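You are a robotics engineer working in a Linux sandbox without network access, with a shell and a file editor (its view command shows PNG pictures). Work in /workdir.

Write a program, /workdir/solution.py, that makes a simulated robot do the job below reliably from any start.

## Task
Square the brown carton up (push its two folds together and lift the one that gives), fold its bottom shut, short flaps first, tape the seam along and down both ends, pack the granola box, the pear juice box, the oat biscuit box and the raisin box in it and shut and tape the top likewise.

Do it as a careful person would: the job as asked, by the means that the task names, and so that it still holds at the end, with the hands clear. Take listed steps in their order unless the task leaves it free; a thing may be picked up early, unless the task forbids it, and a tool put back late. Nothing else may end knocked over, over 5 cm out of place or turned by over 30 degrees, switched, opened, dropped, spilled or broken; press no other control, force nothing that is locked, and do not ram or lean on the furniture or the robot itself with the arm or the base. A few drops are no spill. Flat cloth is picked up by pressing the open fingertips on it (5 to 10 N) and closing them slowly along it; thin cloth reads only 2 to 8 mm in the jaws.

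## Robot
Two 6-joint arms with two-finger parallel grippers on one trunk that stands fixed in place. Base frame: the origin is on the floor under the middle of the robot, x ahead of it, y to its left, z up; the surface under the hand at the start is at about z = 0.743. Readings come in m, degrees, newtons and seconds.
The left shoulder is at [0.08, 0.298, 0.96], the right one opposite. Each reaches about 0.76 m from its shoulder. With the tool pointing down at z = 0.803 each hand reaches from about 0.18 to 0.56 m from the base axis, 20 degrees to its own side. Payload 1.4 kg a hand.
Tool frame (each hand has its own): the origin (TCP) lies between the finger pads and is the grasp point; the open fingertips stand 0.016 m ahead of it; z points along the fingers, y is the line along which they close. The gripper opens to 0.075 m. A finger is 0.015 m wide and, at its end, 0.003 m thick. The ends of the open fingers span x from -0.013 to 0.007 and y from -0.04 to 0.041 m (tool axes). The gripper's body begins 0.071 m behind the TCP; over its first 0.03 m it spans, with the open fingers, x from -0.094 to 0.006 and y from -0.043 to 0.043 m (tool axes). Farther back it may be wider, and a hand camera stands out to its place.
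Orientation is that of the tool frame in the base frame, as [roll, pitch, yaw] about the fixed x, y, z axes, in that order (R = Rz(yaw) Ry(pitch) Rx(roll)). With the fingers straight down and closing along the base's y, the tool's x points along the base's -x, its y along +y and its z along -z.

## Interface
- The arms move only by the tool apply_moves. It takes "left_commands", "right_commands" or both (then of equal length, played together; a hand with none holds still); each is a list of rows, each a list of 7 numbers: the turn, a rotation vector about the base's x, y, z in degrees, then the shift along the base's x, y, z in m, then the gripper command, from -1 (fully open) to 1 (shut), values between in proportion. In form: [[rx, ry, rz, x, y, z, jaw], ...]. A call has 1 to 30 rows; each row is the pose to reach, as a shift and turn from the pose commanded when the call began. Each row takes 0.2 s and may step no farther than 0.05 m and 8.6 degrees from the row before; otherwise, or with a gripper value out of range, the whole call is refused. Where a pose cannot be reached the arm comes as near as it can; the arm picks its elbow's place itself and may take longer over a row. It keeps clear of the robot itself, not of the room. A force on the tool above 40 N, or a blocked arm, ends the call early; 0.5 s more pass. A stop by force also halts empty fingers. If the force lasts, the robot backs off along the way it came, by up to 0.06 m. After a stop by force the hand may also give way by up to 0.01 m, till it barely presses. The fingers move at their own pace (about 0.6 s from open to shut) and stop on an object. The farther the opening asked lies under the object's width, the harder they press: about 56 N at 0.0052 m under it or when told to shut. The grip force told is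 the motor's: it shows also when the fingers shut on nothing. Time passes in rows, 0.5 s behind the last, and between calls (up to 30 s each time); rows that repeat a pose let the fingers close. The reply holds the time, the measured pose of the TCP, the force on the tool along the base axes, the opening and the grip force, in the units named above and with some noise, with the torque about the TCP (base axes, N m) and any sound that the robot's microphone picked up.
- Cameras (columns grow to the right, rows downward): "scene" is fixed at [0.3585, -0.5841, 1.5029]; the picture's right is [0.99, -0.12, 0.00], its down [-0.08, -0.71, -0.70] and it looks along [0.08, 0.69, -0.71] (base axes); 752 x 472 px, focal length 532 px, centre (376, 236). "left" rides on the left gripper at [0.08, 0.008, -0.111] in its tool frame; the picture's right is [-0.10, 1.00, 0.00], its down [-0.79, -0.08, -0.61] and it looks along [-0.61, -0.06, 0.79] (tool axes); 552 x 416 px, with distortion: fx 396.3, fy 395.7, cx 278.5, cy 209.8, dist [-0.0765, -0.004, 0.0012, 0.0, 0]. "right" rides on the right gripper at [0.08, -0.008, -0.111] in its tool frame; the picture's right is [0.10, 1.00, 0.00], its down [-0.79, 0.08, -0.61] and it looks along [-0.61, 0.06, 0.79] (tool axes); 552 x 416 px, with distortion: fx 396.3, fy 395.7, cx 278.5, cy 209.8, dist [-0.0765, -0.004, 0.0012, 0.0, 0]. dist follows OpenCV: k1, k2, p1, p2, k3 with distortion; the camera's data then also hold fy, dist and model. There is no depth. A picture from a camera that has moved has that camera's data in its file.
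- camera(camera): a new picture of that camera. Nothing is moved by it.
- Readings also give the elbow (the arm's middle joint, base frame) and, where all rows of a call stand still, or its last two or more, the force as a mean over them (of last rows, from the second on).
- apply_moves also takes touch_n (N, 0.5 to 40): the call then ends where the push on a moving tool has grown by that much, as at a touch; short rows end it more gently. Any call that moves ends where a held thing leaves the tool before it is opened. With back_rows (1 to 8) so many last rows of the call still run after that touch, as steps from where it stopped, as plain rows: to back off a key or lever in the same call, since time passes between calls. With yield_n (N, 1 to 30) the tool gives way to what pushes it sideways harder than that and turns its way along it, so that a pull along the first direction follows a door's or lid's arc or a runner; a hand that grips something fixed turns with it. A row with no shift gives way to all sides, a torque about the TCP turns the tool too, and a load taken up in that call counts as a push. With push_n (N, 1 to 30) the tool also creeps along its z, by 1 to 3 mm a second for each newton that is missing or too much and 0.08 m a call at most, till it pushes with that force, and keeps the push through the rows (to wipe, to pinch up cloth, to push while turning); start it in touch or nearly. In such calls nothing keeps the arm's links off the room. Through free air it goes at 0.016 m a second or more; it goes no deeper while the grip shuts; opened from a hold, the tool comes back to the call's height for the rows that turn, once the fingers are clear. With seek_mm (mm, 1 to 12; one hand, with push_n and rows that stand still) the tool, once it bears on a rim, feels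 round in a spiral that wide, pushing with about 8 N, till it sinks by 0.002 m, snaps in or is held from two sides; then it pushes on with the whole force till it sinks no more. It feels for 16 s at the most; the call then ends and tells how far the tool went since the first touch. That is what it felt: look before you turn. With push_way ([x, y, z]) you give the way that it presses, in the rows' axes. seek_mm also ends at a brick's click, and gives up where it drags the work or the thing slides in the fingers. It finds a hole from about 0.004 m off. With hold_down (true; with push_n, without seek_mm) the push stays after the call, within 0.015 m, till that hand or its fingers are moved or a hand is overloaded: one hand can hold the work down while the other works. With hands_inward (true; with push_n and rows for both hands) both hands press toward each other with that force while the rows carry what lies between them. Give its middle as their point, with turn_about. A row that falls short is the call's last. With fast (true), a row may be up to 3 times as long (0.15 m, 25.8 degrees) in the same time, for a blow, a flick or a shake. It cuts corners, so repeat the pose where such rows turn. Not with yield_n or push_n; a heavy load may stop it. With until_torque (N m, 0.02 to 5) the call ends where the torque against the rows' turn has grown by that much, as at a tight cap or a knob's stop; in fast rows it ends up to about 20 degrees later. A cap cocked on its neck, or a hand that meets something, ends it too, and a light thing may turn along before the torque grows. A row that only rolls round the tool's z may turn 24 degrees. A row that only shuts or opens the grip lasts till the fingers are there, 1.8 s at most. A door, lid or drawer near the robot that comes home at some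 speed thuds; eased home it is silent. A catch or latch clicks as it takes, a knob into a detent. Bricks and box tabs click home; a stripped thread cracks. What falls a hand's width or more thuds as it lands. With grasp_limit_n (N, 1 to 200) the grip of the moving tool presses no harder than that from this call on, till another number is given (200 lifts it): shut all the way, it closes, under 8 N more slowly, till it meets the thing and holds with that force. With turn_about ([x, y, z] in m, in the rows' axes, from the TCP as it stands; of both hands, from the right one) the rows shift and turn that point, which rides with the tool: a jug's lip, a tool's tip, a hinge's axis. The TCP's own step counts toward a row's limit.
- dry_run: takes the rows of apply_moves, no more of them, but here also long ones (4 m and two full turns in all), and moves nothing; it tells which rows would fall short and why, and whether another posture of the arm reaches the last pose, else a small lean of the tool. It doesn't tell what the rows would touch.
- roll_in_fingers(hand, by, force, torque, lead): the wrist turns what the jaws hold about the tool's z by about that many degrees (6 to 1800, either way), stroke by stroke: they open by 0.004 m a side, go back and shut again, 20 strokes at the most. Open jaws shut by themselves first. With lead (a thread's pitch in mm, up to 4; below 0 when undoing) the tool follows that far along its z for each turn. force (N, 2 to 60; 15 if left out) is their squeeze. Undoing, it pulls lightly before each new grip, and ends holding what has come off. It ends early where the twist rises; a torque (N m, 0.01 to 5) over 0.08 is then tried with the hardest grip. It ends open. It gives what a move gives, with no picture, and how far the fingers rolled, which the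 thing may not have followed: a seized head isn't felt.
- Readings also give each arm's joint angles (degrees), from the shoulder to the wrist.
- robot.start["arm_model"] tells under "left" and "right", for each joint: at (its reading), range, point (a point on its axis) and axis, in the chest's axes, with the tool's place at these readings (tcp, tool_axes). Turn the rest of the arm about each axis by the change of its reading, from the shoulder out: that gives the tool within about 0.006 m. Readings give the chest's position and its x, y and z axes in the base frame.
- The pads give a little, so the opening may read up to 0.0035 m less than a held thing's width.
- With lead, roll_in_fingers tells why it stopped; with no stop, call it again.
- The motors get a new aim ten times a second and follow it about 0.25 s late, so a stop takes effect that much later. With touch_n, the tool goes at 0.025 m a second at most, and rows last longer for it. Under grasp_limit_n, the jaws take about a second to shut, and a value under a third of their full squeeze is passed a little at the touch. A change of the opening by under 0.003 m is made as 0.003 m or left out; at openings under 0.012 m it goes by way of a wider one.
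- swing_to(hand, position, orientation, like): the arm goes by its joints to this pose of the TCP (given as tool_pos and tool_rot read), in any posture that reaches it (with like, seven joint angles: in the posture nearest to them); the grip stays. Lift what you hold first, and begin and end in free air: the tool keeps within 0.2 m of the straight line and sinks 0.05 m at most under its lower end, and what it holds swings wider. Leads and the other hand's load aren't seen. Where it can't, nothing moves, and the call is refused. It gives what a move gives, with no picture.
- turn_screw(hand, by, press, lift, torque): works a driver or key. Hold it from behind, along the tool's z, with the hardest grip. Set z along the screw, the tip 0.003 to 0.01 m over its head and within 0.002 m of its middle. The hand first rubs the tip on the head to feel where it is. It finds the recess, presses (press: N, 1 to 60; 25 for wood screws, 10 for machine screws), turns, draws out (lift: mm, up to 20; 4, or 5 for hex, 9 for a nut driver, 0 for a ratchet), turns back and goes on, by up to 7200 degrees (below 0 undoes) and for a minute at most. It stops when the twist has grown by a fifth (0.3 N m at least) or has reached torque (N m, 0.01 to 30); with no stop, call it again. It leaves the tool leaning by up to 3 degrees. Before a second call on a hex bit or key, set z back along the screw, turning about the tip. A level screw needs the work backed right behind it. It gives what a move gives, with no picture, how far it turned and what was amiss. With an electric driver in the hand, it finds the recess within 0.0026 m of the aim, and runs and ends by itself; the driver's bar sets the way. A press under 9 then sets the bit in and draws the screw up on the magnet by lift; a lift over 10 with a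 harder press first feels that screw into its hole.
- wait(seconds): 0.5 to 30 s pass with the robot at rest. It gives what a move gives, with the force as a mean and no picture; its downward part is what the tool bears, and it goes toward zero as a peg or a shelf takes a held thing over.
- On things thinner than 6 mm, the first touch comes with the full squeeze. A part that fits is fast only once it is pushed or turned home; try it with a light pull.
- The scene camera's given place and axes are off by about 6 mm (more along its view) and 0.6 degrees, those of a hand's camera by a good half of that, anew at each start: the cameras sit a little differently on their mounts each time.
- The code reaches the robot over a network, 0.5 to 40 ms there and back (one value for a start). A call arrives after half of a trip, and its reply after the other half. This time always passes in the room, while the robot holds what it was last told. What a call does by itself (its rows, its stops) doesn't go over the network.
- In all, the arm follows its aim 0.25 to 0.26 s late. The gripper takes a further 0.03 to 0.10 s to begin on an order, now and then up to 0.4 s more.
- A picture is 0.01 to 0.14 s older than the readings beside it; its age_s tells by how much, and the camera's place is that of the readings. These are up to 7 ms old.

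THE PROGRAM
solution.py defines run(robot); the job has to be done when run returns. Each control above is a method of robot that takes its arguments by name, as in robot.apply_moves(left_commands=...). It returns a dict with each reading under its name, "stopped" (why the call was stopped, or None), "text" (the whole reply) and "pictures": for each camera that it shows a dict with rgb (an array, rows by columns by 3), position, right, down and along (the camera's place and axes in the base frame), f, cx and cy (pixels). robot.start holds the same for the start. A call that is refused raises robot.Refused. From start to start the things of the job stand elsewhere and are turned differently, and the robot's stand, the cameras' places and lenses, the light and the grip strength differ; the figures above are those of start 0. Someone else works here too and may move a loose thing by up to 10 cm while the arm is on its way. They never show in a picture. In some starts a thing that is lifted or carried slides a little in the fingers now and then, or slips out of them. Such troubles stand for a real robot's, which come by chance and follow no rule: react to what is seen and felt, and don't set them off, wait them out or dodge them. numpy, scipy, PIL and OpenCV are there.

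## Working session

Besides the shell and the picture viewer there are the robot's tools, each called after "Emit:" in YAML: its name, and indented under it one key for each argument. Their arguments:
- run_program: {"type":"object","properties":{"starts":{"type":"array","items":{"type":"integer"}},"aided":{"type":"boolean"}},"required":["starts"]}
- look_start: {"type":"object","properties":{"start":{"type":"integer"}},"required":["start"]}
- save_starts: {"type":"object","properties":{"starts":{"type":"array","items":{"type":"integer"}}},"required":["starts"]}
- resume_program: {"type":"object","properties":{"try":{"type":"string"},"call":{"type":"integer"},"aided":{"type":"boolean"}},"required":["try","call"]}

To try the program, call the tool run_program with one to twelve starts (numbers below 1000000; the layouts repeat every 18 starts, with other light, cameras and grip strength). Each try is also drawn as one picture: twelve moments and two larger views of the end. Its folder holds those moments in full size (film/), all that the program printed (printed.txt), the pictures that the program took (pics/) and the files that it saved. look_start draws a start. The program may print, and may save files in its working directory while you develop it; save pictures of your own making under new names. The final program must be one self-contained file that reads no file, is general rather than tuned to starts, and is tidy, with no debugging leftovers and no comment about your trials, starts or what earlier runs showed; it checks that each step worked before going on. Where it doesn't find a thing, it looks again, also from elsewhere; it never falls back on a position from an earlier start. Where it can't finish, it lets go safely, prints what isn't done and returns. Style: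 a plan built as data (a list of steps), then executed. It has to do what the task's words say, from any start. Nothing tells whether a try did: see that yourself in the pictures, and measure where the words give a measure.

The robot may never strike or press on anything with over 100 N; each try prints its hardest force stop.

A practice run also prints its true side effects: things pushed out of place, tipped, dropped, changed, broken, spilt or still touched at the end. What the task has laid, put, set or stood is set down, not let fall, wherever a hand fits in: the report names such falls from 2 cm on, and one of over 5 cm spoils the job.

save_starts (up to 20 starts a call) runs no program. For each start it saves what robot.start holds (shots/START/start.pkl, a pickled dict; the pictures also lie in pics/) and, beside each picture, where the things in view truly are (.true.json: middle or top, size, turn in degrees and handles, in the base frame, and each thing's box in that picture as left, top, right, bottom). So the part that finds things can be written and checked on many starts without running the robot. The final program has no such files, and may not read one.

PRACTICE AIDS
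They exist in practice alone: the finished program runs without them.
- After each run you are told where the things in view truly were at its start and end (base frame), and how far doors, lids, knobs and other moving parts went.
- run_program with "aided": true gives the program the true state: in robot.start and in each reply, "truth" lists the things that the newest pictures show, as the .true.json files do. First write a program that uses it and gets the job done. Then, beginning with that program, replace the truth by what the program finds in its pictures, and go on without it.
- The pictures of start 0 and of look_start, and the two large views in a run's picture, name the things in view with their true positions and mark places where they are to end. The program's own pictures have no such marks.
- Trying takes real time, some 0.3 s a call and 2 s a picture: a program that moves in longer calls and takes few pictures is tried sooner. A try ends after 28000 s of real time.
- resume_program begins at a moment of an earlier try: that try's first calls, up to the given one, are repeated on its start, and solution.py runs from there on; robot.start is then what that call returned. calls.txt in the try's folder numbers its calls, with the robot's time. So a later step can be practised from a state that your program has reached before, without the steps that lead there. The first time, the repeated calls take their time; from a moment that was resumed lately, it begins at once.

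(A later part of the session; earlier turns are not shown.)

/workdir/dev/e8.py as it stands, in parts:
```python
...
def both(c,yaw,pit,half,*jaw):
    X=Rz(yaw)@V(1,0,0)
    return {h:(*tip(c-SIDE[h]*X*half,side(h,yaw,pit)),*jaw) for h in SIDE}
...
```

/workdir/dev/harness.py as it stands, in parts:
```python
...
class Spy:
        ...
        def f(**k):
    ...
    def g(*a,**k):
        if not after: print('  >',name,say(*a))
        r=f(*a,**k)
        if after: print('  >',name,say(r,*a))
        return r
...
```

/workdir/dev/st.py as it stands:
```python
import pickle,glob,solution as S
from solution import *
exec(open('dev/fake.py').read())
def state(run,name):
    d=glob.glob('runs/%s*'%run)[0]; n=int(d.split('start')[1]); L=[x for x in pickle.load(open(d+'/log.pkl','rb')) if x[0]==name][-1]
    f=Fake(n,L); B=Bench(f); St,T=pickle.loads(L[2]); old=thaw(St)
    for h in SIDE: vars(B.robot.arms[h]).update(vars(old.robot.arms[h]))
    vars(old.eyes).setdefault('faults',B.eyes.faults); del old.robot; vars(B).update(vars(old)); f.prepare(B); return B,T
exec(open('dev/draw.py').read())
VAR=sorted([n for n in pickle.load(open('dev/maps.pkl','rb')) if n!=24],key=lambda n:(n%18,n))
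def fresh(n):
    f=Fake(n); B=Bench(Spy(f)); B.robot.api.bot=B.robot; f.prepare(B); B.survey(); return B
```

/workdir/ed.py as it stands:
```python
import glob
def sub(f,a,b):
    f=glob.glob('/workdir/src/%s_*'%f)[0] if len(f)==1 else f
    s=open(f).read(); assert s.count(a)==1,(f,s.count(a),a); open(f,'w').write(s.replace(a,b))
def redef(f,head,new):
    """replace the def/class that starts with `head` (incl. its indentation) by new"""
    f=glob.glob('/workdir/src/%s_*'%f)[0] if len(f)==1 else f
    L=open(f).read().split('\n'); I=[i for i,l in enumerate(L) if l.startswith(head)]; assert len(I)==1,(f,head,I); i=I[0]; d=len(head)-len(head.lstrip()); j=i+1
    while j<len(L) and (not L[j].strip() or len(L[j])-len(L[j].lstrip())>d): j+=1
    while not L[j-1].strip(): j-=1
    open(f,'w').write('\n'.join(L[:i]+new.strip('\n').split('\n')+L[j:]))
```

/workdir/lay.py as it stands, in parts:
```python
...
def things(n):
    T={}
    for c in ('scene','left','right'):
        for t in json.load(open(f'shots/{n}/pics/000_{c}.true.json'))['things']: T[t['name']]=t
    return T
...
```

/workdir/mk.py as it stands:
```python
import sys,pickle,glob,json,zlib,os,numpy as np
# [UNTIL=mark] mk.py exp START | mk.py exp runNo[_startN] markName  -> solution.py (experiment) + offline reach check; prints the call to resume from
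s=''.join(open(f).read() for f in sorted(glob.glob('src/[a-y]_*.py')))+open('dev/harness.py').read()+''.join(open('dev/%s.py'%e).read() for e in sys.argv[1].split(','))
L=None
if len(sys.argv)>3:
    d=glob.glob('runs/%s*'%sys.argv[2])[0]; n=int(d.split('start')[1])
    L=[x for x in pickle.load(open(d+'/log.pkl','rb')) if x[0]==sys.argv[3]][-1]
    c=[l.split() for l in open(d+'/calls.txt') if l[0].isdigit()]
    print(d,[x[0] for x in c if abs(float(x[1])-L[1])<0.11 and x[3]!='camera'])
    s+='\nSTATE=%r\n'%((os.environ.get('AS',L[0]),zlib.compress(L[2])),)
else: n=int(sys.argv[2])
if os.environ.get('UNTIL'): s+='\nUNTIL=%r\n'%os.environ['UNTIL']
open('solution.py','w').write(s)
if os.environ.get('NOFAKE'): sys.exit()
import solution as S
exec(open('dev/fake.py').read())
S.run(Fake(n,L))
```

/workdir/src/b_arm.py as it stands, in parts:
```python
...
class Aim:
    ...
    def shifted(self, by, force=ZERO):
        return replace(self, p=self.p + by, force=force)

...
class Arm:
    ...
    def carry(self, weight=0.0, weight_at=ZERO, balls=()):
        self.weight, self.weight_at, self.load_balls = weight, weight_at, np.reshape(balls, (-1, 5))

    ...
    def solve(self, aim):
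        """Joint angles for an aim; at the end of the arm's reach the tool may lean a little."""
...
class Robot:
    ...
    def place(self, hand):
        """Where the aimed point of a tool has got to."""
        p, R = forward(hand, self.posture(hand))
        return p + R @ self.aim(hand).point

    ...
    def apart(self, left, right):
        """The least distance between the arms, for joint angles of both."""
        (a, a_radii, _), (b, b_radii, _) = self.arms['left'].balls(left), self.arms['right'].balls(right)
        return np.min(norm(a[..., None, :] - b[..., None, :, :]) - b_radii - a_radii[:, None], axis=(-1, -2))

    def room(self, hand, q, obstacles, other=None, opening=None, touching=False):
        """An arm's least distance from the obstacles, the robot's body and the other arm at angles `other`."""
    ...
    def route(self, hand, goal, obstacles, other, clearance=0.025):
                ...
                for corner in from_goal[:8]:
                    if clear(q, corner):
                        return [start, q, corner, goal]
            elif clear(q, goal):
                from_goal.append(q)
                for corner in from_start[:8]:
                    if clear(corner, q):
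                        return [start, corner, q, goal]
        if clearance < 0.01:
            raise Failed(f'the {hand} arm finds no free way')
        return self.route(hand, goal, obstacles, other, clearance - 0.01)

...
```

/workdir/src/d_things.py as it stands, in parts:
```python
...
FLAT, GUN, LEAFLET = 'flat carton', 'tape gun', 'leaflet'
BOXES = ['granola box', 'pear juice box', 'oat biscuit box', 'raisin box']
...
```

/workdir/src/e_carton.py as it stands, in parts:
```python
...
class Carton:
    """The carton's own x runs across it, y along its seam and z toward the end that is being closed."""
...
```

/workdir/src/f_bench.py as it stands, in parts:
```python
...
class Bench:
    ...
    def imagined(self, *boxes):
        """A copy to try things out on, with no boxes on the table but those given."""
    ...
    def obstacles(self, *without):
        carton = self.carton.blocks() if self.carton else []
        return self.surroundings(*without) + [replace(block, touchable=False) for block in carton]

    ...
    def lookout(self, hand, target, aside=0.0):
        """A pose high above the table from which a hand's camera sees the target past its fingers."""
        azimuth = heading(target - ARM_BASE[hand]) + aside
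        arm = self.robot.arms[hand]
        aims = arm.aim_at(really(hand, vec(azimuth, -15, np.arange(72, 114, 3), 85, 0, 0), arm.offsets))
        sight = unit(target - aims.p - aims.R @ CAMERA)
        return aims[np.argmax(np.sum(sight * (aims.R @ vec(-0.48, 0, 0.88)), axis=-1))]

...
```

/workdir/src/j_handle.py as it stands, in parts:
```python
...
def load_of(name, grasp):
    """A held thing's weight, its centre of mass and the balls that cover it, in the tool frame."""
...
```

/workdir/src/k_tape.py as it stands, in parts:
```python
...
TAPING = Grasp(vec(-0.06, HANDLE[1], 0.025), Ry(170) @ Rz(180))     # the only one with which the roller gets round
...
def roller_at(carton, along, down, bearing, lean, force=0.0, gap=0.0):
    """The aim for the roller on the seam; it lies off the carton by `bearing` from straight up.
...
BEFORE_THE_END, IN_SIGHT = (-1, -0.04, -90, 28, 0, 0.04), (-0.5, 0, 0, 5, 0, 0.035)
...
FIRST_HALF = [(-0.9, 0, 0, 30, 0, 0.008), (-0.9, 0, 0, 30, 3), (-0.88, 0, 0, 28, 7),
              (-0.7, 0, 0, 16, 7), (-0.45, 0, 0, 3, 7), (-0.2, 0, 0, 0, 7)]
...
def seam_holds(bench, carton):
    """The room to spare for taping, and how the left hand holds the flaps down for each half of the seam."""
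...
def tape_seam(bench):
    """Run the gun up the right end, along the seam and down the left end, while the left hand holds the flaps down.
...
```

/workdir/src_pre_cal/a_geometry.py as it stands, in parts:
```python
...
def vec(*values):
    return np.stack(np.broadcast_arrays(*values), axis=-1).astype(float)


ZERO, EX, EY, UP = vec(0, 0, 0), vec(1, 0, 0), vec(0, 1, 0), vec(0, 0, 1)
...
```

```bash
cd /workdir && cat src/k_tape.py
```

```text
# ---------------------------------------------------------------- taping

GUN_LEAN, GUN_ROLL = vec(10, 0, -12, 22, 34, 10, -10, -25), vec(0, 0, 0, 0, 0, 180, 180, 180)
CARRYING = Grasp(vec(np.where(GUN_ROLL, -0.065, -0.08), HANDLE[1], 0.025), Ry(180 - GUN_LEAN) @ Rz(GUN_ROLL))
TAPING = Grasp(vec(-0.06, HANDLE[1], 0.025), Ry(170) @ Rz(180))     # the only one with which the roller gets round
HANGING = np.array([[0, 0, -1], [0, -1, 0], [-1, 0, 0]])            # the gun's axes over a seam that runs along y
TAPE_WIDTH = 0.048
TAPE_DOWN = 0.059                                                   # how far the roller goes down each end


def roller_at(carton, along, down, bearing, lean, force=0.0, gap=0.0):
    """The aim for the roller on the seam; it lies off the carton by `bearing` from straight up.

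    At the left end the hand dips, which keeps its camera above the robot's body.
    """
    normal = carton.R @ vec(0, sin(bearing), cos(bearing))
    spot = carton.at(0, along * (LENGTH + CARD) / 2, (HEIGHT + CARD) / 2 - down) + (ROLLER_RADIUS + gap) * normal
    R = carton.R @ Ry(11 * (bearing > 0)) @ Rx(lean) @ HANGING @ TAPING.R
    return Aim(spot, R, -force * normal, TAPING.in_tool(ROLLER))


# The roller's way as (along, down, bearing, lean, force, gap). It eases off round the edges, where it would shoot ahead.
BEFORE_THE_END, IN_SIGHT = (-1, -0.04, -90, 28, 0, 0.04), (-0.5, 0, 0, 5, 0, 0.035)
UP_THE_END = [(-1, TAPE_DOWN, -90, 32, 5), (-1, 0.035, -90, 32, 5), (-1, 0.011, -90, 32, 4)]
ONTO_THE_TOP = [(-1, 0.003, -90, 32, 1), (-1, -0.008, -90, 32, 0)]
FIRST_HALF = [(-0.9, 0, 0, 30, 0, 0.008), (-0.9, 0, 0, 30, 3), (-0.88, 0, 0, 28, 7),
              (-0.7, 0, 0, 16, 7), (-0.45, 0, 0, 3, 7), (-0.2, 0, 0, 0, 7)]
SECOND_HALF = [(0.15, 0, 0, 0, 7), (0.42, 0, 0, -9, 7), (0.64, 0, 0, -26, 7)]
OFF_THE_TOP = [(0.8, 0, 0, -35, 7), (0.92, 0, 0, -42, 5), (0.96, 0, 0, -47, 0),
               (1, -0.004, 90, -52, 0, 0.012), (1, 0.02, 90, -52, 0, 0.014)]
DOWN_THE_END = [(1, down, 90, -52, 5.5) for down in (0.02, 0.04, TAPE_DOWN, 0.035, 0.008)]


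class Roller:
    """Runs the roller along the carton: it gives way across the surface and keeps to its line along it."""

    def __init__(self, bench):
        self.bench, self.point, self.felt, self.trim = bench, TAPING.in_tool(ROLLER), ZERO, ZERO

    def at(self, *mark, **how):
        return replace(roller_at(self.bench.carton, *mark, **how), point=self.point)

    def sight(self):
        """Find where the roller really hangs, by the orange tape on it; the left camera looks along the seam."""
        robot = self.bench.robot
        robot.move(step=0.015, turn=5, right=self.at(*IN_SIGHT))
        robot.settle('right')
        view = self.bench.glance((0.004, 1.5, 0.5, 0.1))[0][0]
        x, z = np.meshgrid(np.arange(-40, 41) * 0.002, np.arange(-25, 26) * 0.002)
        offsets = turned(self.bench.carton.R, vec(x, 0, z))
        orange = sample(view.tones, view.project(robot.place('right') + offsets))[..., 1:].sum(axis=-1) > 0.85
        orange &= z > -IN_SIGHT[-1]
        band = (np.abs(x) < TAPE_WIDTH / 2) & (np.abs(z) < ROLLER_RADIUS)
        beside = (np.abs(x) < TAPE_WIDTH / 2 + 0.01) & (np.abs(z + 0.005) < ROLLER_RADIUS + 0.005) & ~band
        match = cv2.filter2D(np.float32(orange), -1, np.float32(band) - beside) / band.sum()
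        print('      sight %.2f' % match.max(), x.ravel()[match.argmax()], z.ravel()[match.argmax()])
        offset = offsets.reshape(-1, 3)[match.argmax()]
        if match.max() < 0.5 or norm(offset) > 0.04:
            raise Failed('the tape gun sits askew in the jaws')
        self.point = self.point + offset @ robot.aim('right').R

    def go(self, *marks):
        aims = [self.at(*mark) for mark in marks]
        self.bench.robot.move(step=0.007, turn=5, right=[aim.shifted(self.felt + self.trim, aim.force) for aim in aims])

    def reaches(self, mark):
        """Go to a mark, and learn from where the roller gets to."""
        aim, normal = self.at(*mark), self.bench.carton.R @ Rx(-mark[2]) @ UP
        self.go(mark)
        miss = self.bench.robot.place('right') - aim.p - self.felt
        across = (miss @ normal) * normal
        roller_report(self, mark, miss)
        if norm(miss - across) > 0.016 or norm(across) > 0.03:
            self.trim = ZERO
            return False
        if norm(aim.force) > 4.5:
            self.felt = np.clip(self.felt + 0.6 * across, -0.02, 0.02)
        self.trim = self.trim - 0.6 * miss
        self.trim = self.trim - (self.trim @ normal) * normal
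        return norm(across) < 0.016

    def run(self, marks):
        """Where the roller catches or slips, it is brought to the mark without pressure and pressed on again."""
        for mark in marks:
            if not any(self.reaches(aim) and aim is mark for aim in (mark, mark, (*mark[:4], 0, 0.018), mark, mark)):
                raise Failed('the roller has left its line')


def seam_holds(bench, carton):
    """The room to spare for taping, and how the left hand holds the flaps down for each half of the seam."""
    robot, around = bench.imagined().robot, bench.surroundings(GUN)
    robot.arms['right'].carry(*load_of(GUN, TAPING))
    robot.arms['right'].opening = 0.0
    choices = [((0, 0.075), (-90, 55, 0), combinations((0, -15, 15, 30), (0, 10, -7), (0,)), FULL_OPENING,
                UP_THE_END[::2] + FIRST_HALF[1::2]),
               ((0.07, 0.05), (-150, 25, -70), combinations(range(-15, 61, 15), (0, 10, 20, -7), (0, 35, 70)), 0.0,
                SECOND_HALF[::2] + OFF_THE_TOP[2:4] + DOWN_THE_END[2:3])]
    shut, holds, least = around + carton.shut().blocks(), [], 1.0
    for spot, posture, changes, opening, marks in choices:
        robot.arms['left'].opening = opening
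        aims = Aim(carton.at(*spot, HEIGHT / 2 + CARD), carton.R @ slant(*(vec(*changes) + posture).T))
        way = [roller_at(carton, *mark) for mark in marks]
        spare = robot.comfort('left', [(aims, shut)] + [(aims, [], robot.arms['right'].joints(aim)[0]) for aim in way])
        best = np.argmax(np.minimum(spare, ENOUGH) - norm(vec(*changes)) / 10000)
        least = min(least, spare[best], robot.comfort('right', [(aim, around) for aim in way])[0])
        holds.append(aims[best])
    return least, holds


def room_to_tape(bench, carton):
    return seam_holds(bench, carton)[0]


def room_round_gun(bench, guns):
    """How far the gun would stay from all other things and from the table's edge at each of many poses."""
    parts = np.array([guns.place + turned(Rz(guns.yaw), part) for part in (HANDLE - 0.02 * EX, ROLL, ROLLER)])
    others = bench.surroundings(GUN)[1:] + [bench.carton.footprint()]
    return np.minimum(distance_to(others, parts) - 0.06, bench.from_edge(parts) - 0.01).min(axis=0)


def draw_gun_near(bench):
    """Slide the gun, with fingertips on its roll, to where its handle is easier to reach."""
    gun, shifts = bench.things[GUN], 0.07 * direction(np.arange(0, 360, 15))
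    guns = replace(gun, place=gun.place + shifts)
    ease = np.max([ease_of(bench, 'right', guns, grasp) for grasp in CARRYING], axis=0)
    for shift in shifts[np.argsort(-np.minimum(ease, room_round_gun(bench, guns)))][:8]:
        merit, aim = drag_aim(bench, 'right', gun, shift)
        if merit:
            drag(bench, replace(gun, place=gun.place + shift), 'right', aim, 8)
            return
    raise Failed('the tape gun is out of reach')


def move_gun(bench, guns, merit):
    """Carry the gun to the best of many poses, among those that one grasp can bring it to."""
    for _ in range(5):
        if ease_of(bench, 'right', bench.things[GUN], CARRYING).max() < 0.004:
            draw_gun_near(bench)
    spare = np.array([np.minimum(now, ease_of(bench, 'right', guns, grasp) if now > 0 else np.zeros(len(merit)))
                      for now, grasp in zip(ease_of(bench, 'right', bench.things[GUN], CARRYING), CARRYING)])
    score = np.where(spare > 0.003, merit + np.minimum(spare, 0.014) - np.abs(GUN_LEAN - 10)[:, None] / 20000, -np.inf)
    grasp, best = np.unravel_index(np.argmax(score), score.shape)
    if score.max() == -np.inf:
        raise Failed('there is no place for the tape gun')
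    pick_up(bench, 'right', GUN, CARRYING[grasp])
    put_down(bench, 'right', CARRYING[grasp], Thing(GUN, guns.place[best], guns.yaw[best]))


def lay_gun_ready(bench):
    """Lay the gun where the right hand can take it for taping, out of the carton's way."""
    if ease_of(bench, 'right', bench.things[GUN], TAPING)[0] < 0.002:
        x, y, yaw = combinations(np.arange(0.15, 0.63, 0.025), np.arange(-0.7, -0.14, 0.025), range(-10, 141, 10))
        guns = Thing(GUN, vec(x, y, bench.z), yaw)
        spare = np.minimum(ease_of(bench, 'right', guns, TAPING), room_round_gun(bench, guns))
        move_gun(bench, guns, np.where(spare > 0.003, np.minimum(spare, 0.014) - 0.02 * np.hypot(x - 0.4, y + 0.52), -np.inf))


def put_gun_back(bench):
    """Lay the gun where it was found, or as near to that as the arm reaches."""
    gun, home = bench.things[GUN], bench.gun_home
    if norm(gun.place - home.place) > 0.02 or abs(wrap(gun.yaw - home.yaw)) > 12:
        x, y, turn = combinations(np.arange(-10, 11) / 100, np.arange(-10, 11) / 100, range(-20, 21, 10))
        move_gun(bench, Thing(GUN, home.place + vec(x, y, 0), wrap(home.yaw + turn)), -2 * np.hypot(x, y) - np.abs(turn) / 500)


def tape_contrast(carton, views, marks):
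    """How much more orange or shiny than the card beside them places on the seam look; -1 where no view shows them."""
    along, down, bearing = np.transpose(marks)
    normals = turned(carton.R, vec(0, sin(bearing), cos(bearing)))
    points = carton.at(vec(-0.04, -0.008, 0.008, 0.04)[:, None], along * (LENGTH + CARD) / 2, (HEIGHT + CARD) / 2 - down)
    contrast = np.full(len(marks), -1.0)
    for view in views:
        tones = sample(view.tones, view.project(points))
        shine, red, yellow = tones.T @ vec(-0.5, 0.5, 0.5, -0.5)
        on_card = view.shows(points).all(axis=0) & (np.ptp(tones[..., 0], axis=0) < 0.8)
        seen = on_card & (np.sum(unit(view.place - points[1]) * normals, axis=-1) > 0.3)
        contrast = np.maximum(contrast, np.where(seen, red + yellow + 1.7 * np.maximum(shine, 0), -1))
    print('      contrast', *(contrast * 100).round().astype(int))
    return contrast


def check_tape(bench):
    """Look for bare places along the seam and down its left end."""
    centre = bench.carton.centre
    bench.robot.travel(bench.obstacles(), 0.0, left=bench.lookout('left', centre), right=bench.lookout('right', centre + 0.12 * UP))
    views, _ = bench.glance((0.01, 4, 0.5, 0.1), [bench.carton, bench.carton.sprung()])
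    marks = [(along, 0, 0) for along in np.linspace(-0.9, 0.9, 19)] + [(1, down, 90) for down in (0.015, 0.027, 0.04)]
    contrast = tape_contrast(bench.carton, views, marks)
    if np.any(contrast[contrast > -1] < 0.07):
        raise Failed('the seam is not taped all the way')


def tape_seam(bench):
    """Run the gun up the right end, along the seam and down the left end, while the left hand holds the flaps down.

    No camera sees the right end, so there the tape has to be heard coming off the roll.
    """
    bring_carton(bench, TAPING_PLACE, room_to_tape)
    lay_gun_ready(bench)
    robot, carton = bench.robot, bench.carton
    both, edge = seam_holds(bench, carton)[1]
    pick_up(bench, 'right', GUN, TAPING)
    roller = Roller(bench)
    robot.travel(bench.obstacles(GUN), pace=0.8, right=roller.at(*BEFORE_THE_END))
    robot.travel(bench.obstacles(GUN), FULL_OPENING, left=both.shifted(0.08 * UP))
    robot.move(step=0.01, left=[both.shifted(0.025 * UP, -10 * UP), both.shifted(ZERO, -21 * UP)])
    bench.carton = carton.shut()
    roller.sight()
    robot.move(step=0.02, turn=5, right=[roller.at(*BEFORE_THE_END), roller.at(*UP_THE_END[0][:4], gap=0.03)])
    robot.settle('right')
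    robot.heard = ''
    roller.run(UP_THE_END)
    bench.tape_begun |= robot.heard.count('rip') > 1
    if not bench.tape_begun:
        raise Failed('the tape does not take')
    roller.go(*ONTO_THE_TOP)
    roller.run(FIRST_HALF)
    robot.move(left=both.shifted(0.04 * UP))
    robot.travel(bench.obstacles(GUN), 0.0, left=edge.shifted(0.035 * UP))
    robot.move(step=0.01, left=[edge.shifted(0.004 * UP), edge.shifted(ZERO, -15 * UP)])
    roller.felt = roller.felt * UP
    roller.run(SECOND_HALF)
    roller.go(*OFF_THE_TOP)
    roller.run(DOWN_THE_END)
    robot.move(step=0.012, right=roller.at(*DOWN_THE_END[-1][:4], gap=0.035))
    robot.move(left=edge.shifted(0.04 * UP))
    robot.travel(bench.obstacles(GUN), FULL_OPENING, left=bench.lookout('left', carton.centre, 45))
    put_down(bench, 'right', TAPING, bench.things[GUN])
    check_tape(bench)
    bench.tape_begun = False
```

```bash
cd /workdir && grep -v "lag" /tmp/fake11.txt | cut -c1-110 | head -64; cat src/i_fold.py
```

```text
== mark survey 3.3 cpu 0
 [0. 0. 0. 0. 0. 0.] [0. 0. 0. 0. 0. 0.]
   peek#0 t=3 | err ? ? wall None 
  > choose_station (0.28 -0.17 -59) -> (0.32 -0.08 -10) spare 0.010 
  > choose_station (0.28 -0.17 -59) -> (0.32 -0.08 -10) spare 0.010 
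  > drag oat biscuit box (0.63 -0.07 141) -> (0.60 -0.06 141) right z [ 0.46  0.19 -0.87] nx -0.00
  > pick_up oat biscuit box (0.60 -0.06 321) off 0.000 dip 45
  > put_down (0.55 0.29 -1)
  > drag granola box (0.69 0.02 9) -> (0.68 0.10 9) left z [ 0.7  -0.31 -0.64] nx -0.00
  > pick_up pear juice box (0.36 0.12 58) off 0.000 dip 55
  > put_down (0.60 0.19 18)
  > pick_up raisin box (0.49 0.17 286) off 0.000 dip 70
  > put_down (0.55 0.09 -23)
  > plan_shift (0.28 -0.17 -59) -> (0.32 -0.08 -27)
  > plan_shift (0.32 -0.08 -27) -> (0.29 -0.08 -10)
  > plan_shift (0.29 -0.08 -10) -> (0.32 -0.08 -10)
== mark square 231.0 cpu 28
  > choose_station (0.34 0.08 -10) -> (0.34 0.08 -10) spare 0.010 
  > pinch_flap left at [ 87. -60. 113.] z [-0.19 -0.5  -0.84] x [-0.11  0.87 -0.49]
== mark stand 254.3 cpu 30
  > choose_station (0.38 0.01 0) -> (0.40 -0.06 0) spare 0.015 
  > pinch_flap right at [-87. -15. 123.] z [-0.    0.34 -0.94] x [ 0.   -0.94 -0.34]
  > pinch_flap right at [-10. 122. 120.] z [ 0.64  0.   -0.77] x [-0.77  0.   -0.64]
  > choose_station (0.40 -0.06 0) -> (0.40 -0.06 0) spare 0.015 
  > pinch_flap right at [ -10. -122.  120.] z [ 0.64  0.   -0.77] x [-0.77 -0.   -0.64]
  > choose_station (0.40 -0.06 0) -> (0.40 -0.06 0) spare 0.028 
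== mark shorts 340.0 cpu 32
  > choose_station (0.40 -0.06 0) -> (0.43 -0.03 56) spare 0.006 
  > plan_shift (0.40 -0.06 0) -> (0.43 -0.03 56)
  > choose_station (0.43 -0.03 56) -> (0.43 -0.03 56) spare 0.024 
  > pinch_flap left at [ 87.  15. 123.] z [ 0.   -0.5  -0.87] x [-0.    0.87 -0.5 ]
== mark longs 426.7 cpu 43
  > choose_station (0.43 -0.03 56) -> (0.43 -0.03 56) spare 0.006 
  > pick_up tape gun (0.18 -0.57 351) off -0.060 dip 80
  > put_down (0.18 -0.57 351)
== mark tape 542.9 cpu 51
  > choose_station (0.43 -0.03 56) -> (0.44 0.00 0) spare 0.021 
  > pick_up raisin box (0.55 0.09 -23) off 0.000 dip 70
  > put_down (0.45 0.21 -13)
  > plan_shift (0.43 -0.03 56) -> (0.44 0.00 0)
  > choose_station (0.44 0.00 0) -> (0.44 0.00 -10) spare 0.012 
  > plan_shift (0.44 0.00 0) -> (0.44 0.00 -10)
== mark flip 646.1 cpu 59
  > choose_station (0.44 0.00 -10) -> (0.41 -0.03 -40) spare 0.018 
  > plan_shift (0.44 0.00 -10) -> (0.41 -0.03 -40)
  > pick_up oat biscuit box (0.55 0.29 -1) off -0.015 dip 70
      oat biscuit box [-0.015  0.     0.022] [  0. 160.   0.] -12 [ 0. -0. -0.]
     packed:
== mark pack1 708.6 cpu 62
  > choose_station (0.41 -0.03 -40) -> (0.41 -0.03 -40) spare 0.018 
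  > pick_up pear juice box (0.60 0.19 18) off 0.000 dip 65
      pear juice box [0.    0.    0.028] [  0. 155.   0.] -12 [0. 0. 0.]
     packed:
== mark pack2 748.1 cpu 63
  > choose_station (0.41 -0.03 -40) -> (0.41 -0.03 -40) spare 0.018 
  > pick_up raisin box (0.45 0.21 -13) off 0.000 dip 70
      raisin box [0.    0.    0.021] [  0. 160.   0.] -12 [-0. -0. -0.]
     packed:
== mark pack3 785.2 cpu 64
  > choose_station (0.41 -0.03 -40) -> (0.41 -0.03 -40) spare 0.018 
  > pick_up granola box (0.68 0.10 9) off 0.000 dip 45
  > put_down (0.55 0.27 -4)
  > pick_up granola box (0.55 0.27 -4) off -0.015 dip 70
      granola box [-0.015  0.     0.028] [  0. 160.   0.] -12 [0. 0. 0.]


# ---------------------------------------------------------------- folding the flaps

BENT, CREASED = 14, 40            # least angles at which a flap rests once it has been bent, and folded right down


def against_flap(carton, name, tool, angle, radius=0.074, force=0.0, gap=0.0):
    """A tool's aim on a flap that stands at an angle; the tool's own p shifts it along the crease."""
    spot, normal = carton.on_flap(name, angle, radius)
    return tool.shifted(spot + (0.002 + gap) * normal, -force * normal)


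def fold_against(bench, hand, name, tool, brace):
    """Fold a flap, pushing harder where it sticks, while the other hand takes up the push at the aim `brace`."""
    robot, carton, other = bench.robot, bench.carton, OTHER[hand]
    crease, outward = carton.on_flap(name, 0, 0)
    angle, radius, force, slid = carton.flaps[name], 0.069, 4.5, ZERO
    for _ in range(15):
        aim = against_flap(carton, name, tool, angle + 10 + angle / 12, radius, force)
        robot.move(step=0.008, **{hand: aim.shifted(slid, aim.force), other: replace(brace, force=brace.force - aim.force * LEVEL)})
        slid = ((robot.place(other) - brace.p) @ outward) * outward
        tip = robot.place(hand) - crease - slid
        gained = angle_of(tip[2], -tip @ outward) - angle
        angle, force = angle + gained, np.clip(force + (8 - gained) / 4, 4, 11)
        wanted = np.interp(angle, (32, 52), (0.071, 0.06))
        radius = np.clip(radius + 0.7 * (wanted - math.hypot(tip[2], tip @ outward)), 0.046, 0.08)
        peek(bench, 'scene', 'left'); tips(bench, angle, force, radius * 1000)
        if angle > 56:
            bench.carton = carton.moved(slid).folded(**{name: 50.0})
            return bench.carton
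    raise Failed(f'the {name} flap does not fold')


def flap_pinch(bench, name, path, left_as):
    """The room to spare, the hand, and its aims for pinching a flap: before, along a path of the carton, and after."""
    lean, along, roll = combinations(range(-70, 71, 10), (-0.6, -0.36, -0.12, 0.12, 0.36, 0.6), (0, 180))
    options, tests = [], []
    for carton, radius in ((path[0], 0.115), *((carton, 0.073) for carton in path), (left_as, 0.115)):
        spot, normal = carton.on_flap(name, carton.flaps[name], radius)
        _, out, half, _ = carton.wall(name)
        aims = Aim(spot - CARD / 2 * normal + along[:, None] * (carton.R @ half),
                   carton.R @ Rz(heading(out) - 90) @ Rx(carton.flaps[name]) @ Ry(180 - lean) @ Rz(roll), point=ZERO)
        tests.append((aims, bench.surroundings() + carton.blocks()))
    for hand in SIDE:
        spare = bench.robot.comfort(hand, tests, 0.03)
        merit = np.minimum(spare, 0.015) - np.abs(along) / 200 - np.abs(lean) / 30000
        options.append((merit.max(), spare[merit.argmax()], hand, [aims[merit.argmax()] for aims, _ in tests]))
    return max(options, key=lambda option: option[0])[1:]


def crease_pinch(bench, carton, name):
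    carton = replace(carton.shut() if name in LONG_FLAPS else carton, skew=0.0)
    return flap_pinch(bench, name, [carton.folded(**{name: angle}) for angle in np.linspace(0, 50, 5)], carton.folded(**{name: 25}))


def carry_by_flap(bench, goal):
    """Move the standing carton by a long flap, as it shears between two fingertips while both its ends are open."""
    robot, start = bench.robot, bench.carton
    for share, name in itertools.product((1, 0.5, 0.25), LONG_FLAPS):
        end = start.toward(goal, share, share)
        raised = [start.toward(end, k, k).moved(0.008 * UP) for k in (0, 0.5, 1)]
        spare, hand, (before, pinch, *way, after) = flap_pinch(bench, name, [start, *raised, end], end)
        if spare > HOLDABLE:
            pinch_flap(bench, hand, before, pinch)
            bench.carton = end
            robot.move(step=0.012, turn=4, rest=2, **{hand: way})
            peek(bench, 'scene', hand)
            robot.grip(**{hand: 0.04})
            robot.move(**{hand: after})
            bench.look()
            return
    raise Failed('there is no way to carry the carton')


def astride(carton, hand, roll):
    """An open hand astride the near long flap: its inner finger meets a short flap, the outer one, as it rolls, the long."""
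    side = SIDE[hand]
    return Aim((roll / 4200 - 0.053) * carton.R[:, 0], carton.R @ slant(-68 * side, 21 + roll / 14, -roll * side),
               point=vec(-0.003, side * (FULL_OPENING / 2 + 0.002), 0.014))


def against_short_flaps(carton, roll, *where, **how):
    return {hand: against_flap(carton, hand, astride(carton, hand, roll), *where, **how) for hand in SIDE}


def room_for_short_flaps(bench, carton):
    marks = [(15, 0, 0.074, 0, 0.04), (15, 0, 0.01, 0, 0.012), (15, 80), (15, 108, 0.05), (85, 114, 0.05), (85, 95, 0.05)]
    stages = [against_short_flaps(carton, *mark) for mark in marks]
    stages[-1] = each(stages[-1], lambda aim: aim.shifted(-0.1 * aim.R[:, 2]))
    return min(bench.robot.comfort(hand, [(stage[hand], bench.surroundings()) for stage in stages], FULL_OPENING)[0]
               for hand in SIDE) - 0.015


def break_crease(bench, name, usual):
    """Bend a flap for the first time. It is pinched, as the push that this takes would slip off or shear the carton."""
    robot = bench.robot
    bring_carton(bench, usual, lambda scene, carton: crease_pinch(scene, carton, name)[0] + 0.005)
    _, hand, (before, *arc, after) = crease_pinch(bench, bench.carton, name)
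    pinch_flap(bench, hand, before, arc[0])
    robot.move(step=0.01, turn=5, rest=10, **{hand: arc[1:]})
    peek(bench, 'scene', hand); tips(bench)
    bench.carton = bench.carton.folded(**{name: 25.0})
    robot.move(rest=0, **{hand: arc[3:1:-1]})
    robot.grip(**{hand: 0.04})
    robot.move(**{hand: after})
    bench.look((0.015, 5, 4, 8), flaps=[name])
    if bench.carton.flaps[name] < BENT:
        raise Failed(f'the {name} flap does not bend')


def fold_short_flaps(bench):
    """Fold both short flaps in; then roll the hands, so that the near long flap comes over and keeps them down."""
    robot = bench.robot
    for name in SIDE:
        if bench.carton.flaps[name] < BENT:
            break_crease(bench, name, FOLDING_PLACE)
    bring_carton(bench, FOLDING_PLACE, room_for_short_flaps)
    robot.travel(bench.obstacles(), FULL_OPENING, **against_short_flaps(bench.carton, 15, 0, gap=0.04))
    both = functools.partial(against_short_flaps, bench.carton)
    robot.settle(*SIDE)
    robot.move(rest=0, **both(15, 0, 0.07, gap=0.012))
    peek(bench, 'scene', 'left')
    robot.follow([both(15, angle, 0.068 - angle / 5000, min(6, angle / 7 - 2.5)) for angle in range(18, 109, 18)], step=0.01)
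    peek(bench, 'scene', 'left'); tips(bench)
    robot.follow([both(roll, angle, 0.049, 7) for roll, angle in ((40, 108), (70, 110), (85, 114))], step=0.01, turn=5)
    robot.grip(left=0.04, right=0.04)
    robot.wait(2.5)
    peek(bench, 'scene', 'left', 'right')
    robot.grip(left=FULL_OPENING, right=FULL_OPENING)
    robot.follow([both(85, 95, 0.05), each(both(85, 95, 0.05), lambda aim: aim.shifted(-0.1 * aim.R[:, 2]))], step=0.012)
    bench.carton = bench.carton.folded(left=86.0, right=86.0, near=28.0)
    bench.look((0.015, 5, 2, 10), flaps=WALLS)
    if min(bench.carton.flaps[hand] for hand in SIDE) < 70:
        raise Failed('the short flaps do not stay down')


def long_flap_tools(bench, carton):
    """The room to spare and each hand's posture: shut left fingertips on the far side, open right ones on the near.

    The upper right finger pushes the near flap down, and the lower one ends up in front of the near wall.
    """
    swivel, dip, roll = combinations(range(-75, 76, 15), range(15, 66, 10), range(-90, 91, 30))
    aside, steep = combinations(range(-20, 21, 10), (52, 58, 64))
    choices = {'left': (Aim(ZERO, slant(carton.yaw + 180 + swivel, dip, roll)), np.abs(swivel) + np.abs(dip - 35)),
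               'right': (Aim(ZERO, slant(carton.yaw + aside, steep, 90), point=TIP + 0.039 * EY), np.abs(aside) + np.abs(steep - 58))}
    tools, least, other = {}, 1.0, None
    for hand, name in (('right', 'near'), ('left', 'far')):
        candidates, awkward = choices[hand]
        tests = [(against_flap(carton, name, candidates, angle, radius),
                  bench.surroundings() + carton.folded(near=angle, far=angle).blocks(), other)
                 for angle, radius in ((0, 0.0 if hand == 'left' else 0.074), (0, 0.074), (50, 0.074), (90, 0.06))]
        spare = bench.robot.comfort(hand, tests, FULL_OPENING * (hand == 'right'))
        best = np.argmax(np.minimum(spare, 1.5 * ENOUGH) - awkward / 30000)
        tools[hand], least, other = candidates[best], min(least, spare[best]), bench.robot.arms[hand].joints(tests[-1][0][best])[0]
    return least, tools


def room_to_close(bench, carton):
    spare = room_to_tape(bench, carton)
    return spare if spare < 0 else min(spare, long_flap_tools(bench, carton)[0])


def press_long_flaps(bench, names):
    """Fold the near long flap right down and, if it is named too, the far one while the near one is held."""
    robot, flaps = bench.robot, bench.carton.flaps
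    tools = long_flap_tools(bench, bench.carton)[1]

    def near(*where, **how):
        return against_flap(bench.carton, 'near', tools['right'], *where, **how)

    def far(*where, **how):
        return against_flap(bench.carton, 'far', tools['left'], *where, **how)

    robot.grip(left=0.0, right=FULL_OPENING)
    robot.travel(bench.obstacles(), left=far(0, 0, gap=0.03), right=near(flaps['near'], gap=0.03))
    robot.move(step=0.012, left=far(0, 0, gap=0.01), right=near(flaps['near'], gap=0.012))
    robot.settle(*SIDE)
    fold_against(bench, 'right', 'near', tools['right'], far(0, 0))
    robot.move(step=0.008, rest=0, right=near(90, 0.049, 10), left=far(0, 0, gap=0.006))
    robot.move(step=0.015, rest=0, right=near(90, 0.064, 10), left=far(0, 0.02, gap=0.015))
    pressing = {'right': functools.partial(near, radius=0.058)}
    if 'far' in names:
        robot.move(step=0.015, left=far(flaps['far'], gap=0.012))
        robot.settle('left')
        peek(bench, 'scene', 'left'); tips(bench)
        fold_against(bench, 'left', 'far', tools['left'], robot.aim('right'))
        robot.move(step=0.008, left=far(90, 0.066, 9), right=near(90, 0.06, 9))
        pressing['left'] = functools.partial(far, radius=0.068)
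    robot.wait(2.5)
    peek(bench, 'scene', 'left', 'right'); tips(bench)
    robot.relax(*SIDE)
    robot.follow([each(pressing, lambda aim_at: aim_at(angle)) for angle in range(90, 10, -15)])
    bench.carton = bench.carton.folded(left=88.0, right=88.0)
    bench.look((0.015, 5, 2, 8), flaps=names)
    if min(bench.carton.flaps[name] for name in names) < CREASED:
        raise Failed('a long flap springs back')


def fold_long_flaps(bench):
    """The near long flap goes first, as it keeps the short ones out of the way of the far one."""
    bring_carton(bench, TAPING_PLACE, room_to_close)
    if bench.carton.flaps['far'] < BENT:
        press_long_flaps(bench, ['near'])
        break_crease(bench, 'far', TAPING_PLACE)
    press_long_flaps(bench, LONG_FLAPS)
```

```bash
cd /workdir && cat src/f_bench.py src/e_carton.py
```

```text
# ---------------------------------------------------------------- the bench: what is where

NOMINAL_TABLE = 0.74
CAMERAS = ('left', 'right', 'scene')
# The stops of a look round: where the left and the right arm point, and how far the wrists are bent down.
TOUR = [(50, 45, 85), (20, 15, 85), (-10, -20, 85), (-35, -55, 85), (-60, -85, 85), (15, -55, 62), (-20, -10, 62), (-42, 30, 85)]


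class Bench:
    """The robot, its eyes and what they have found."""

    def __init__(self, api):
        self.robot, self.eyes = Robot(api), Eyes()
        self.things, self.table, self.carton, self.gun_home = {}, None, None, None
        self.z = NOMINAL_TABLE
        self.last_seen = None                      # the carton as the latest pictures showed it
        self.held = {}                             # for a thing in the jaws: the hand and its grasp
        self.packed = {}                           # the boxes in the carton, in the carton's axes
        self.tape_begun = False                    # whether the strip being laid already sticks to the right end

    def imagined(self, *boxes):
        """A copy to try things out on, with no boxes on the table but those given."""
        bench = copy.copy(self)
        bench.robot = copy.copy(self.robot)
        bench.robot.arms = {hand: copy.copy(arm) for hand, arm in self.robot.arms.items()}
        bench.things = {thing.name: thing for thing in (*self.things.values(), *boxes)
                        if thing.name not in BOXES or any(thing is box for box in boxes)}
        return bench

    def loose_boxes(self):
        return sorted((self.things[name] for name in BOXES if name in self.things),
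                      key=lambda box: norm(box.place - ARM_BASE['left']))

    def from_edge(self, points):
        """How far inside the table's outline points lie."""
        return np.min(self.table.size[:2] / 2 - np.abs((points - self.table.centre) @ self.table.R)[..., :2], axis=-1)

    def free_round(self, carton, on_table=True):
        """How far a carton stays from the things on the table and from toppling off it."""
        feet = carton.place + turned(Rz(carton.yaw), direction(np.arange(0, 360, 90)) * vec(0.07, carton.half_extent()[1], 0))
        return min(self.from_edge(feet).min() + 0.01 if on_table else 1.0,
                   distance_to(self.surroundings()[1:], carton.outline() + 0.02 * UP).min())

    def surroundings(self, *without):
        """Blocks for the table and the things on it, apart from the carton."""
        top = Block(vec(0.5, 0, self.z - 0.25), np.eye(3), vec(3, 3, 0.5), touchable=True)
        return [top] + [block for name, thing in self.things.items() if name not in without for block in thing.blocks()]

    def obstacles(self, *without):
        carton = self.carton.blocks() if self.carton else []
        return self.surroundings(*without) + [replace(block, touchable=False) for block in carton]

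    def view(self, camera):
        robot = self.robot
        balls = [np.c_[arm.balls(arm.q)[:2]] for hand, arm in robot.arms.items() if hand != camera]
        hand = (inverse(camera, *robot.reading(camera))[0], robot.opening(camera)) if camera in SIDE else ()
        view = View(camera, robot.picture(camera), np.vstack(balls), *hand)
        view.tones -= self.eyes.white[camera]
        self.eyes.adjust(view)
        return view

    def lookout(self, hand, target, aside=0.0):
        """A pose high above the table from which a hand's camera sees the target past its fingers."""
        azimuth = heading(target - ARM_BASE[hand]) + aside
        arm = self.robot.arms[hand]
        aims = arm.aim_at(really(hand, vec(azimuth, -15, np.arange(72, 114, 3), 85, 0, 0), arm.offsets))
        sight = unit(target - aims.p - aims.R @ CAMERA)
        return aims[np.argmax(np.sum(sight * (aims.R @ vec(-0.48, 0, 0.88)), axis=-1))]

    def resting(self, hand):
        return self.lookout(hand, vec(0.3, 0.65 * SIDE[hand], self.z))

    def tour(self, obstacles):
        """Pictures of the whole table, each time from slightly different places."""
        robot, views, aside = self.robot, [], self.robot.random.uniform(-5, 5)
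        for stop, (*azimuths, wrist) in enumerate(TOUR):
            robot.travel(obstacles, 0.0, **{hand: robot.arms[hand].aim_at(vec(azimuth + aside, -8, 103, wrist, 0, 0))
                                            for hand, azimuth in zip(SIDE, azimuths)})
            views += [self.view(camera) for camera in (SIDE if stop % 4 else CAMERAS)]
        return views

    def survey(self):
        """Look the whole table over, and learn how the cameras and the hands are off."""
        self.eyes = Eyes()
        things, self.table = self.eyes.survey(self.tour(self.obstacles()), self.z)
        missing = [name for name in (FLAT, GUN, *BOXES) if name not in things]
        if missing:
            raise Failed(f'not found: {", ".join(missing)}')
        flat = things.pop(FLAT)
        self.things, self.z, self.gun_home = things, flat.place[2], things[GUN]
        self.carton = self.last_seen = Carton(flat.place, wrap(flat.yaw + 90))
        for hand, arm in self.robot.arms.items():
            arm.offsets = self.eyes.faults[hand][6:]
            arm.start_from(arm.command.p, arm.command.R)

    def fit_carton(self, views, guess, doubt):
        if not guess.flat:
            return guess.fitted(views, doubt, self.eyes.doubt(views))
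        (flat,), fit = self.eyes.fit_things(views, [Thing(FLAT, guess.place, guess.yaw - 90)], doubt[:2])
        return replace(guess, place=flat.place, yaw=flat.yaw + 90), fit

    def glance(self, doubt, guesses=None, flaps=()):
        """Find the carton in pictures taken from where the hands are; the flaps named may stand at any angle."""
        def best(attempts, credit=1.0):
            for attempt in attempts:
                carton, fit = self.fit_carton(views, *attempt)
                results.append((credit * fit.evidence * fit.support, carton, fit))
            return max(results, key=lambda result: result[0])[1:]

        views, results = [self.view(camera) for camera in CAMERAS], []
        guesses = (guesses or [self.carton]) + ([] if self.last_seen.tip == self.carton.tip else [self.last_seen])
        carton, fit = best((guess, doubt) for guess in guesses)
        for guess in {guess.tip: guess for guess in guesses[::-1]}.values():
            if fit.support < (0.62 if carton.flat else 0.5):
                carton, fit = best((replace(guess, place=guess.place + vec(x, y, 0), yaw=guess.yaw + turn), (0.025, 10, *doubt[2:]))
                                   for x, y, turn in itertools.product((-0.07, 0, 0.07), (-0.07, 0, 0.07), (-20, 0, 20)))
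        for name in flaps:
            carton, fit = best([(carton.folded(**{name: angle}), (0.004, 1, 1, 5)) for angle in np.arange(-15.0, 91, 15)], 0.96)
        if fit.support < 0.38:
            raise Failed('the carton does not look as expected')
        self.carton = self.last_seen = replace(carton, place=carton.place * LEVEL + self.z * UP)
        for view, error in zip(views, fit.errors):
            view.correct(error)
        return views, fit

    def look(self, doubt=(0.02, 6, 2, 6), guesses=None, flaps=()):
        """Draw both hands back and find the carton."""
        self.robot.travel(self.obstacles(), FULL_OPENING, **{hand: self.lookout(hand, self.carton.centre) for hand in SIDE})
        return self.glance(doubt, guesses, flaps)

    def spot(self, name, views):
        """Whether a thing is found in some pictures."""
        known = self.things[name]
        for view in views:
            view.ignore(self.carton.panels()[:0 if self.carton.flat else None])
        thing = self.eyes.locate(views, name, self.z, known)
        if thing:
            self.things[name] = Thing(name, thing.place * LEVEL + self.z * UP,
                                      known.yaw + wrap(thing.yaw - known.yaw, 360 if name == GUN else 180))
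        print('   spot', thing is not None, errs_of(self, name))
        return thing is not None

    def search(self, name):
        """Whether a thing is found anywhere on the table."""
        return self.spot(name, self.tour(self.obstacles(name)))


# ---------------------------------------------------------------- the carton

WALLS = {'near': 180, 'far': 0, 'left': 90, 'right': -90}       # where each wall faces, in the carton's axes
LONG_FLAPS = ('near', 'far')
FOLDED_FLAT = -88.0


@dataclass
class Carton:
    """The carton's own x runs across it, y along its seam and z toward the end that is being closed."""
    place: np.ndarray             # on the table, under the middle of its body
    yaw: float = 0.0              # 0 with the seam running from the robot's right to its left
    tip: float = -90.0            # 0 with that end up, -90 with it toward the robot, -180 with it down
    skew: float = FOLDED_FLAT     # 0 when it is square
    based: bool = False           # whether the other end is taped shut
    flaps: dict = field(default_factory=lambda: dict.fromkeys(WALLS, 0.0))     # 0 open, 90 shut

    @property
    def flat(self):
        return bool(self.skew < -80)

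    @property
    def shears(self):
        return not (self.tip or self.based or min(self.flaps[name] for name in SIDE) > 70)

    @property
    def R(self):
        return Rz(self.yaw) @ Ry(self.tip)

    @property
    def centre(self):
        below = HEIGHT / 2 + (CARD / 2 if self.based and self.tip >= -90 else FLAP)
        across = WIDTH / 2 * cos(self.skew) + CARD / 2
        return self.place + UP * (below * abs(cos(self.tip)) + across * abs(sin(self.tip)))

    def at(self, x, y, z):
        return self.centre + turned(self.R, vec(x, y, z))

    def moved(self, by):
        return replace(self, place=self.place + by)

    def folded(self, **angles):
        return replace(self, flaps={**self.flaps, **angles})

    def shut(self):
        return self.folded(**dict.fromkeys(WALLS, 90.0))

    def sprung(self):
        """With the long flaps as they stand when nothing holds them down."""
        return self.folded(**{name: min(self.flaps[name], 55.0) for name in LONG_FLAPS})

    def toward(self, goal, shift, turn):
        return replace(self, place=self.place + (goal.place - self.place) * shift,
                       yaw=self.yaw + (goal.yaw - self.yaw) * turn, tip=self.tip + (goal.tip - self.tip) * turn)

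    def wall(self, name):
        """In the carton's axes: a wall's middle, its normal, half its breadth, and the way to its upper crease."""
        if name in LONG_FLAPS:
            side = cos(WALLS[name])
            return side * WIDTH / 2 * Rz(self.skew)[:, 0], side * EX, LENGTH / 2 * EY, HEIGHT / 2 * UP
        along, out, _ = Rz(self.skew).T
        return SIDE[name] * LENGTH / 2 * EY, SIDE[name] * out, WIDTH / 2 * along, (HEIGHT / 2 - CARD) * UP

    def on_flap(self, name, angle, radius, along=0.0):
        """A point on the outside of a flap that stands at an angle, and the flap's normal."""
        middle, out, half, up = self.wall(name)
        normal = out * cos(angle) + UP * sin(angle)
        local = middle + up + unit(half) * along + (UP * cos(angle) - out * sin(angle)) * radius + normal * CARD / 2
        return self.centre + self.R @ local, self.R @ normal

    def panels(self):
        """For each wall: itself, its flap at the end being closed, and its other flap."""
        parts = []
        for name, angle in self.flaps.items():
            middle, out, half, up = self.wall(name)
            crease = half - 0.003 * unit(half)
            parts += [panel(middle - half - up, 2 * half, 2 * up),
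                      panel(middle - crease + up, 2 * crease, FLAP * (UP * cos(angle) - out * sin(angle))),
                      panel(middle - crease - up, 2 * crease, -FLAP * (out if self.based else UP))]
        return self.centre + np.array(parts) @ self.R.T

    def blocks(self, solid=True):
        if self.flat:
            return [replace(Thing(FLAT, self.place, self.yaw - 90).blocks()[0], touchable=True)]
        blocks = [Block(self.centre, self.R, vec(WIDTH * cos(self.skew), LENGTH, HEIGHT), True)] if solid else []
        for a, b, c, d in self.panels():
            x, y = unit(b - a), unit(d - a)
            blocks.append(Block((a + c) / 2, np.array([x, y, np.cross(x, y)]).T, vec(norm(b - a), norm(d - a), CARD), True))
        return blocks

    def half_extent(self):
        """Half the size of its footprint, across and along the seam."""
        across = HEIGHT / 2 + FLAP if self.tip == -90 else WIDTH / 2
        return vec(across, LENGTH / 2 + WIDTH / 2 * abs(sin(self.skew)), 0)

    def footprint(self):
        return Block(self.place, Rz(self.yaw), 2 * self.half_extent() + UP)

    def outline(self):
        x, y = combinations(np.linspace(-1, 1, 7), np.linspace(-1, 1, 11))
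        return self.place + turned(Rz(self.yaw), vec(x, y, 0) * self.half_extent())

    def fitted(self, views, doubt, view_doubt):
        """The carton moved and folded to where its edges are seen; doubt is for place, yaw, skew and flaps."""
        def changed(x):
            return replace(self, place=self.place + x[:3], yaw=self.yaw + x[3], skew=self.skew + x[4],
                           flaps={name: angle + by for (name, angle), by in zip(self.flaps.items(), x[5:])})

        place, yaw, skew, flaps = doubt
        fit = fit_model(views, lambda x: changed(x).panels(), np.zeros(9), [place, place, 0.002, yaw, skew] + [flaps] * 4,
                        view_doubt, lambda tones: looks_like('card', tones))
        return changed(fit.values), fit
```

```bash
cd /workdir && cat > /tmp/t1.py <<'EOF'
exec(open('dev/st.py').read())
import io,contextlib
for (x,y,yaw) in ((.42,.05,66),(.43,-.03,56),(.43,-.15,46),(.42,0.01,61)):
    B=fresh(11)
    for n in BOXES: B.things.pop(n)
    c=B.carton=B.last_seen=Carton(vec(x,y,B.z),yaw,0.,0.,True,dict(near=50,far=50,left=88,right=88))
    sp,(both,edge)=seam_holds(B,c)
    r=B.imagined().robot; r.arms['right'].carry(*load_of(GUN,TAPING)); r.arms['right'].opening=0
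    qr=r.arms['right'].solve(roller_at(c,*BEFORE_THE_END)); qs=r.arms['right'].solve(roller_at(c,*IN_SIGHT)); qm=r.arms['right'].solve(roller_at(c,*FIRST_HALF[-1]))
    print(x,y,yaw,'spare %.3f'%sp,[ (round(float(r.apart(r.arms['left'].solve(a),q)),3)) for a,q in ((both.shifted(.08*UP),qr),(both,qr),(both,qs),(both.shifted(.04*UP),qm),(edge.shifted(.035*UP),qm))], 'room',r.room('left',r.arms['left'].solve(both.shifted(.08*UP)),B.obstacles(GUN)).round(3))
    try:
        with contextlib.redirect_stdout(io.StringIO()): tape_seam(B)
    except Failed as e:
        import traceback; print(e,[f.line for f in traceback.extract_tb(e.__traceback__) if f.name=='tape_seam'])
    print('   ->',B.carton.place.round(2),B.carton.yaw)
EOF
timeout 500 python3 /tmp/t1.py 2>&1 | tail -20
```

```text
0.42 0.05 66 spare 0.008 [0.235, 0.223, 0.107, 0.076, 0.08] room 0.03
   -> [0.42 0.05 0.75] 66
0.43 -0.03 56 spare -0.036 [0.227, 0.223, 0.107, 0.078, 0.078] room 0.03
   -> [0.42 0.01 0.75] 61.0
0.43 -0.15 46 spare -0.092 [0.19, 0.197, 0.107, 0.078, 0.078] room 0.03
   -> [0.42 0.01 0.75] 61.0
0.42 0.01 61 spare 0.005 [0.233, 0.223, 0.107, 0.077, 0.08] room 0.03
   -> [0.42 0.01 0.75] 61
```

```bash
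cd /workdir && sed -i 's/in ((.42,.05,66).*/in ((.415,.05,66),):/' /tmp/t1.py && timeout 500 python3 /tmp/t1.py 2>&1 | tail -20
```

```text
0.415 0.05 66 spare 0.006 [0.235, 0.223, 0.107, 0.076, 0.08] room 0.03
the left arm finds no free way ["robot.travel(bench.obstacles(GUN), FULL_OPENING, left=bench.lookout('left', carton.centre, 45))"]
   -> [0.42 0.05 0.75] 66
```

```bash
cd /workdir && cat >> /tmp/t1.py <<'EOF'
    R=B.robot; a=R.arms['left']; g=a.solve(B.lookout('left',c.centre,45)); print(a.q.round(),g.round(),R.arms['right'].q.round())
    q=np.linspace(a.q,g,12); print(R.room('left',q,B.obstacles(GUN)).round(3),R.apart(q,R.arms['right'].q).round(3))
EOF
sed -i 's/in ((.415,.05,66),):/in ((.415,.05,66),):/' /tmp/t1.py; timeout 500 python3 /tmp/t1.py 2>&1 | tail -20
```

```text
0.415 0.05 66 spare 0.006 [0.235, 0.223, 0.107, 0.076, 0.08] room 0.03
the left arm finds no free way ["robot.travel(bench.obstacles(GUN), FULL_OPENING, left=bench.lookout('left', carton.centre, 45))"]
   -> [0.42 0.05 0.75] 66
[-1. 45. 85. 73. 70. 45.] [ 10. -15. 102.  85.  -0.  -0.] [ 94.  19. 113. -21.  34. -42.]
[0.003 0.024 0.045 0.067 0.088 0.111 0.121 0.116 0.114 0.114 0.115 0.109] [0.019 0.016 0.013 0.011 0.01  0.008 0.008 0.008 0.009 0.01  0.012 0.015]
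```

```bash
cd /workdir && python3 - <<'EOF'
exec(open('ed.py').read())
sub('b',"        if clearance < 0.01:\n","        if clearance < np.clip(min(at_start, at_goal), 0, 0.01):\n")
EOF
NOFAKE=1 python3 mk.py p 0; timeout 500 python3 /tmp/t1.py 2>&1 | head -3
```

```text
0.415 0.05 66 spare 0.006 [0.235, 0.223, 0.107, 0.076, 0.08] room 0.03
   -> [0.42 0.05 0.75] 66
[-35. -15.  96.  85.  -0.   0.] [ 10. -15. 102.  85.  -0.  -0.] [ 45. -15.  90.  85.   0.   0.]
```

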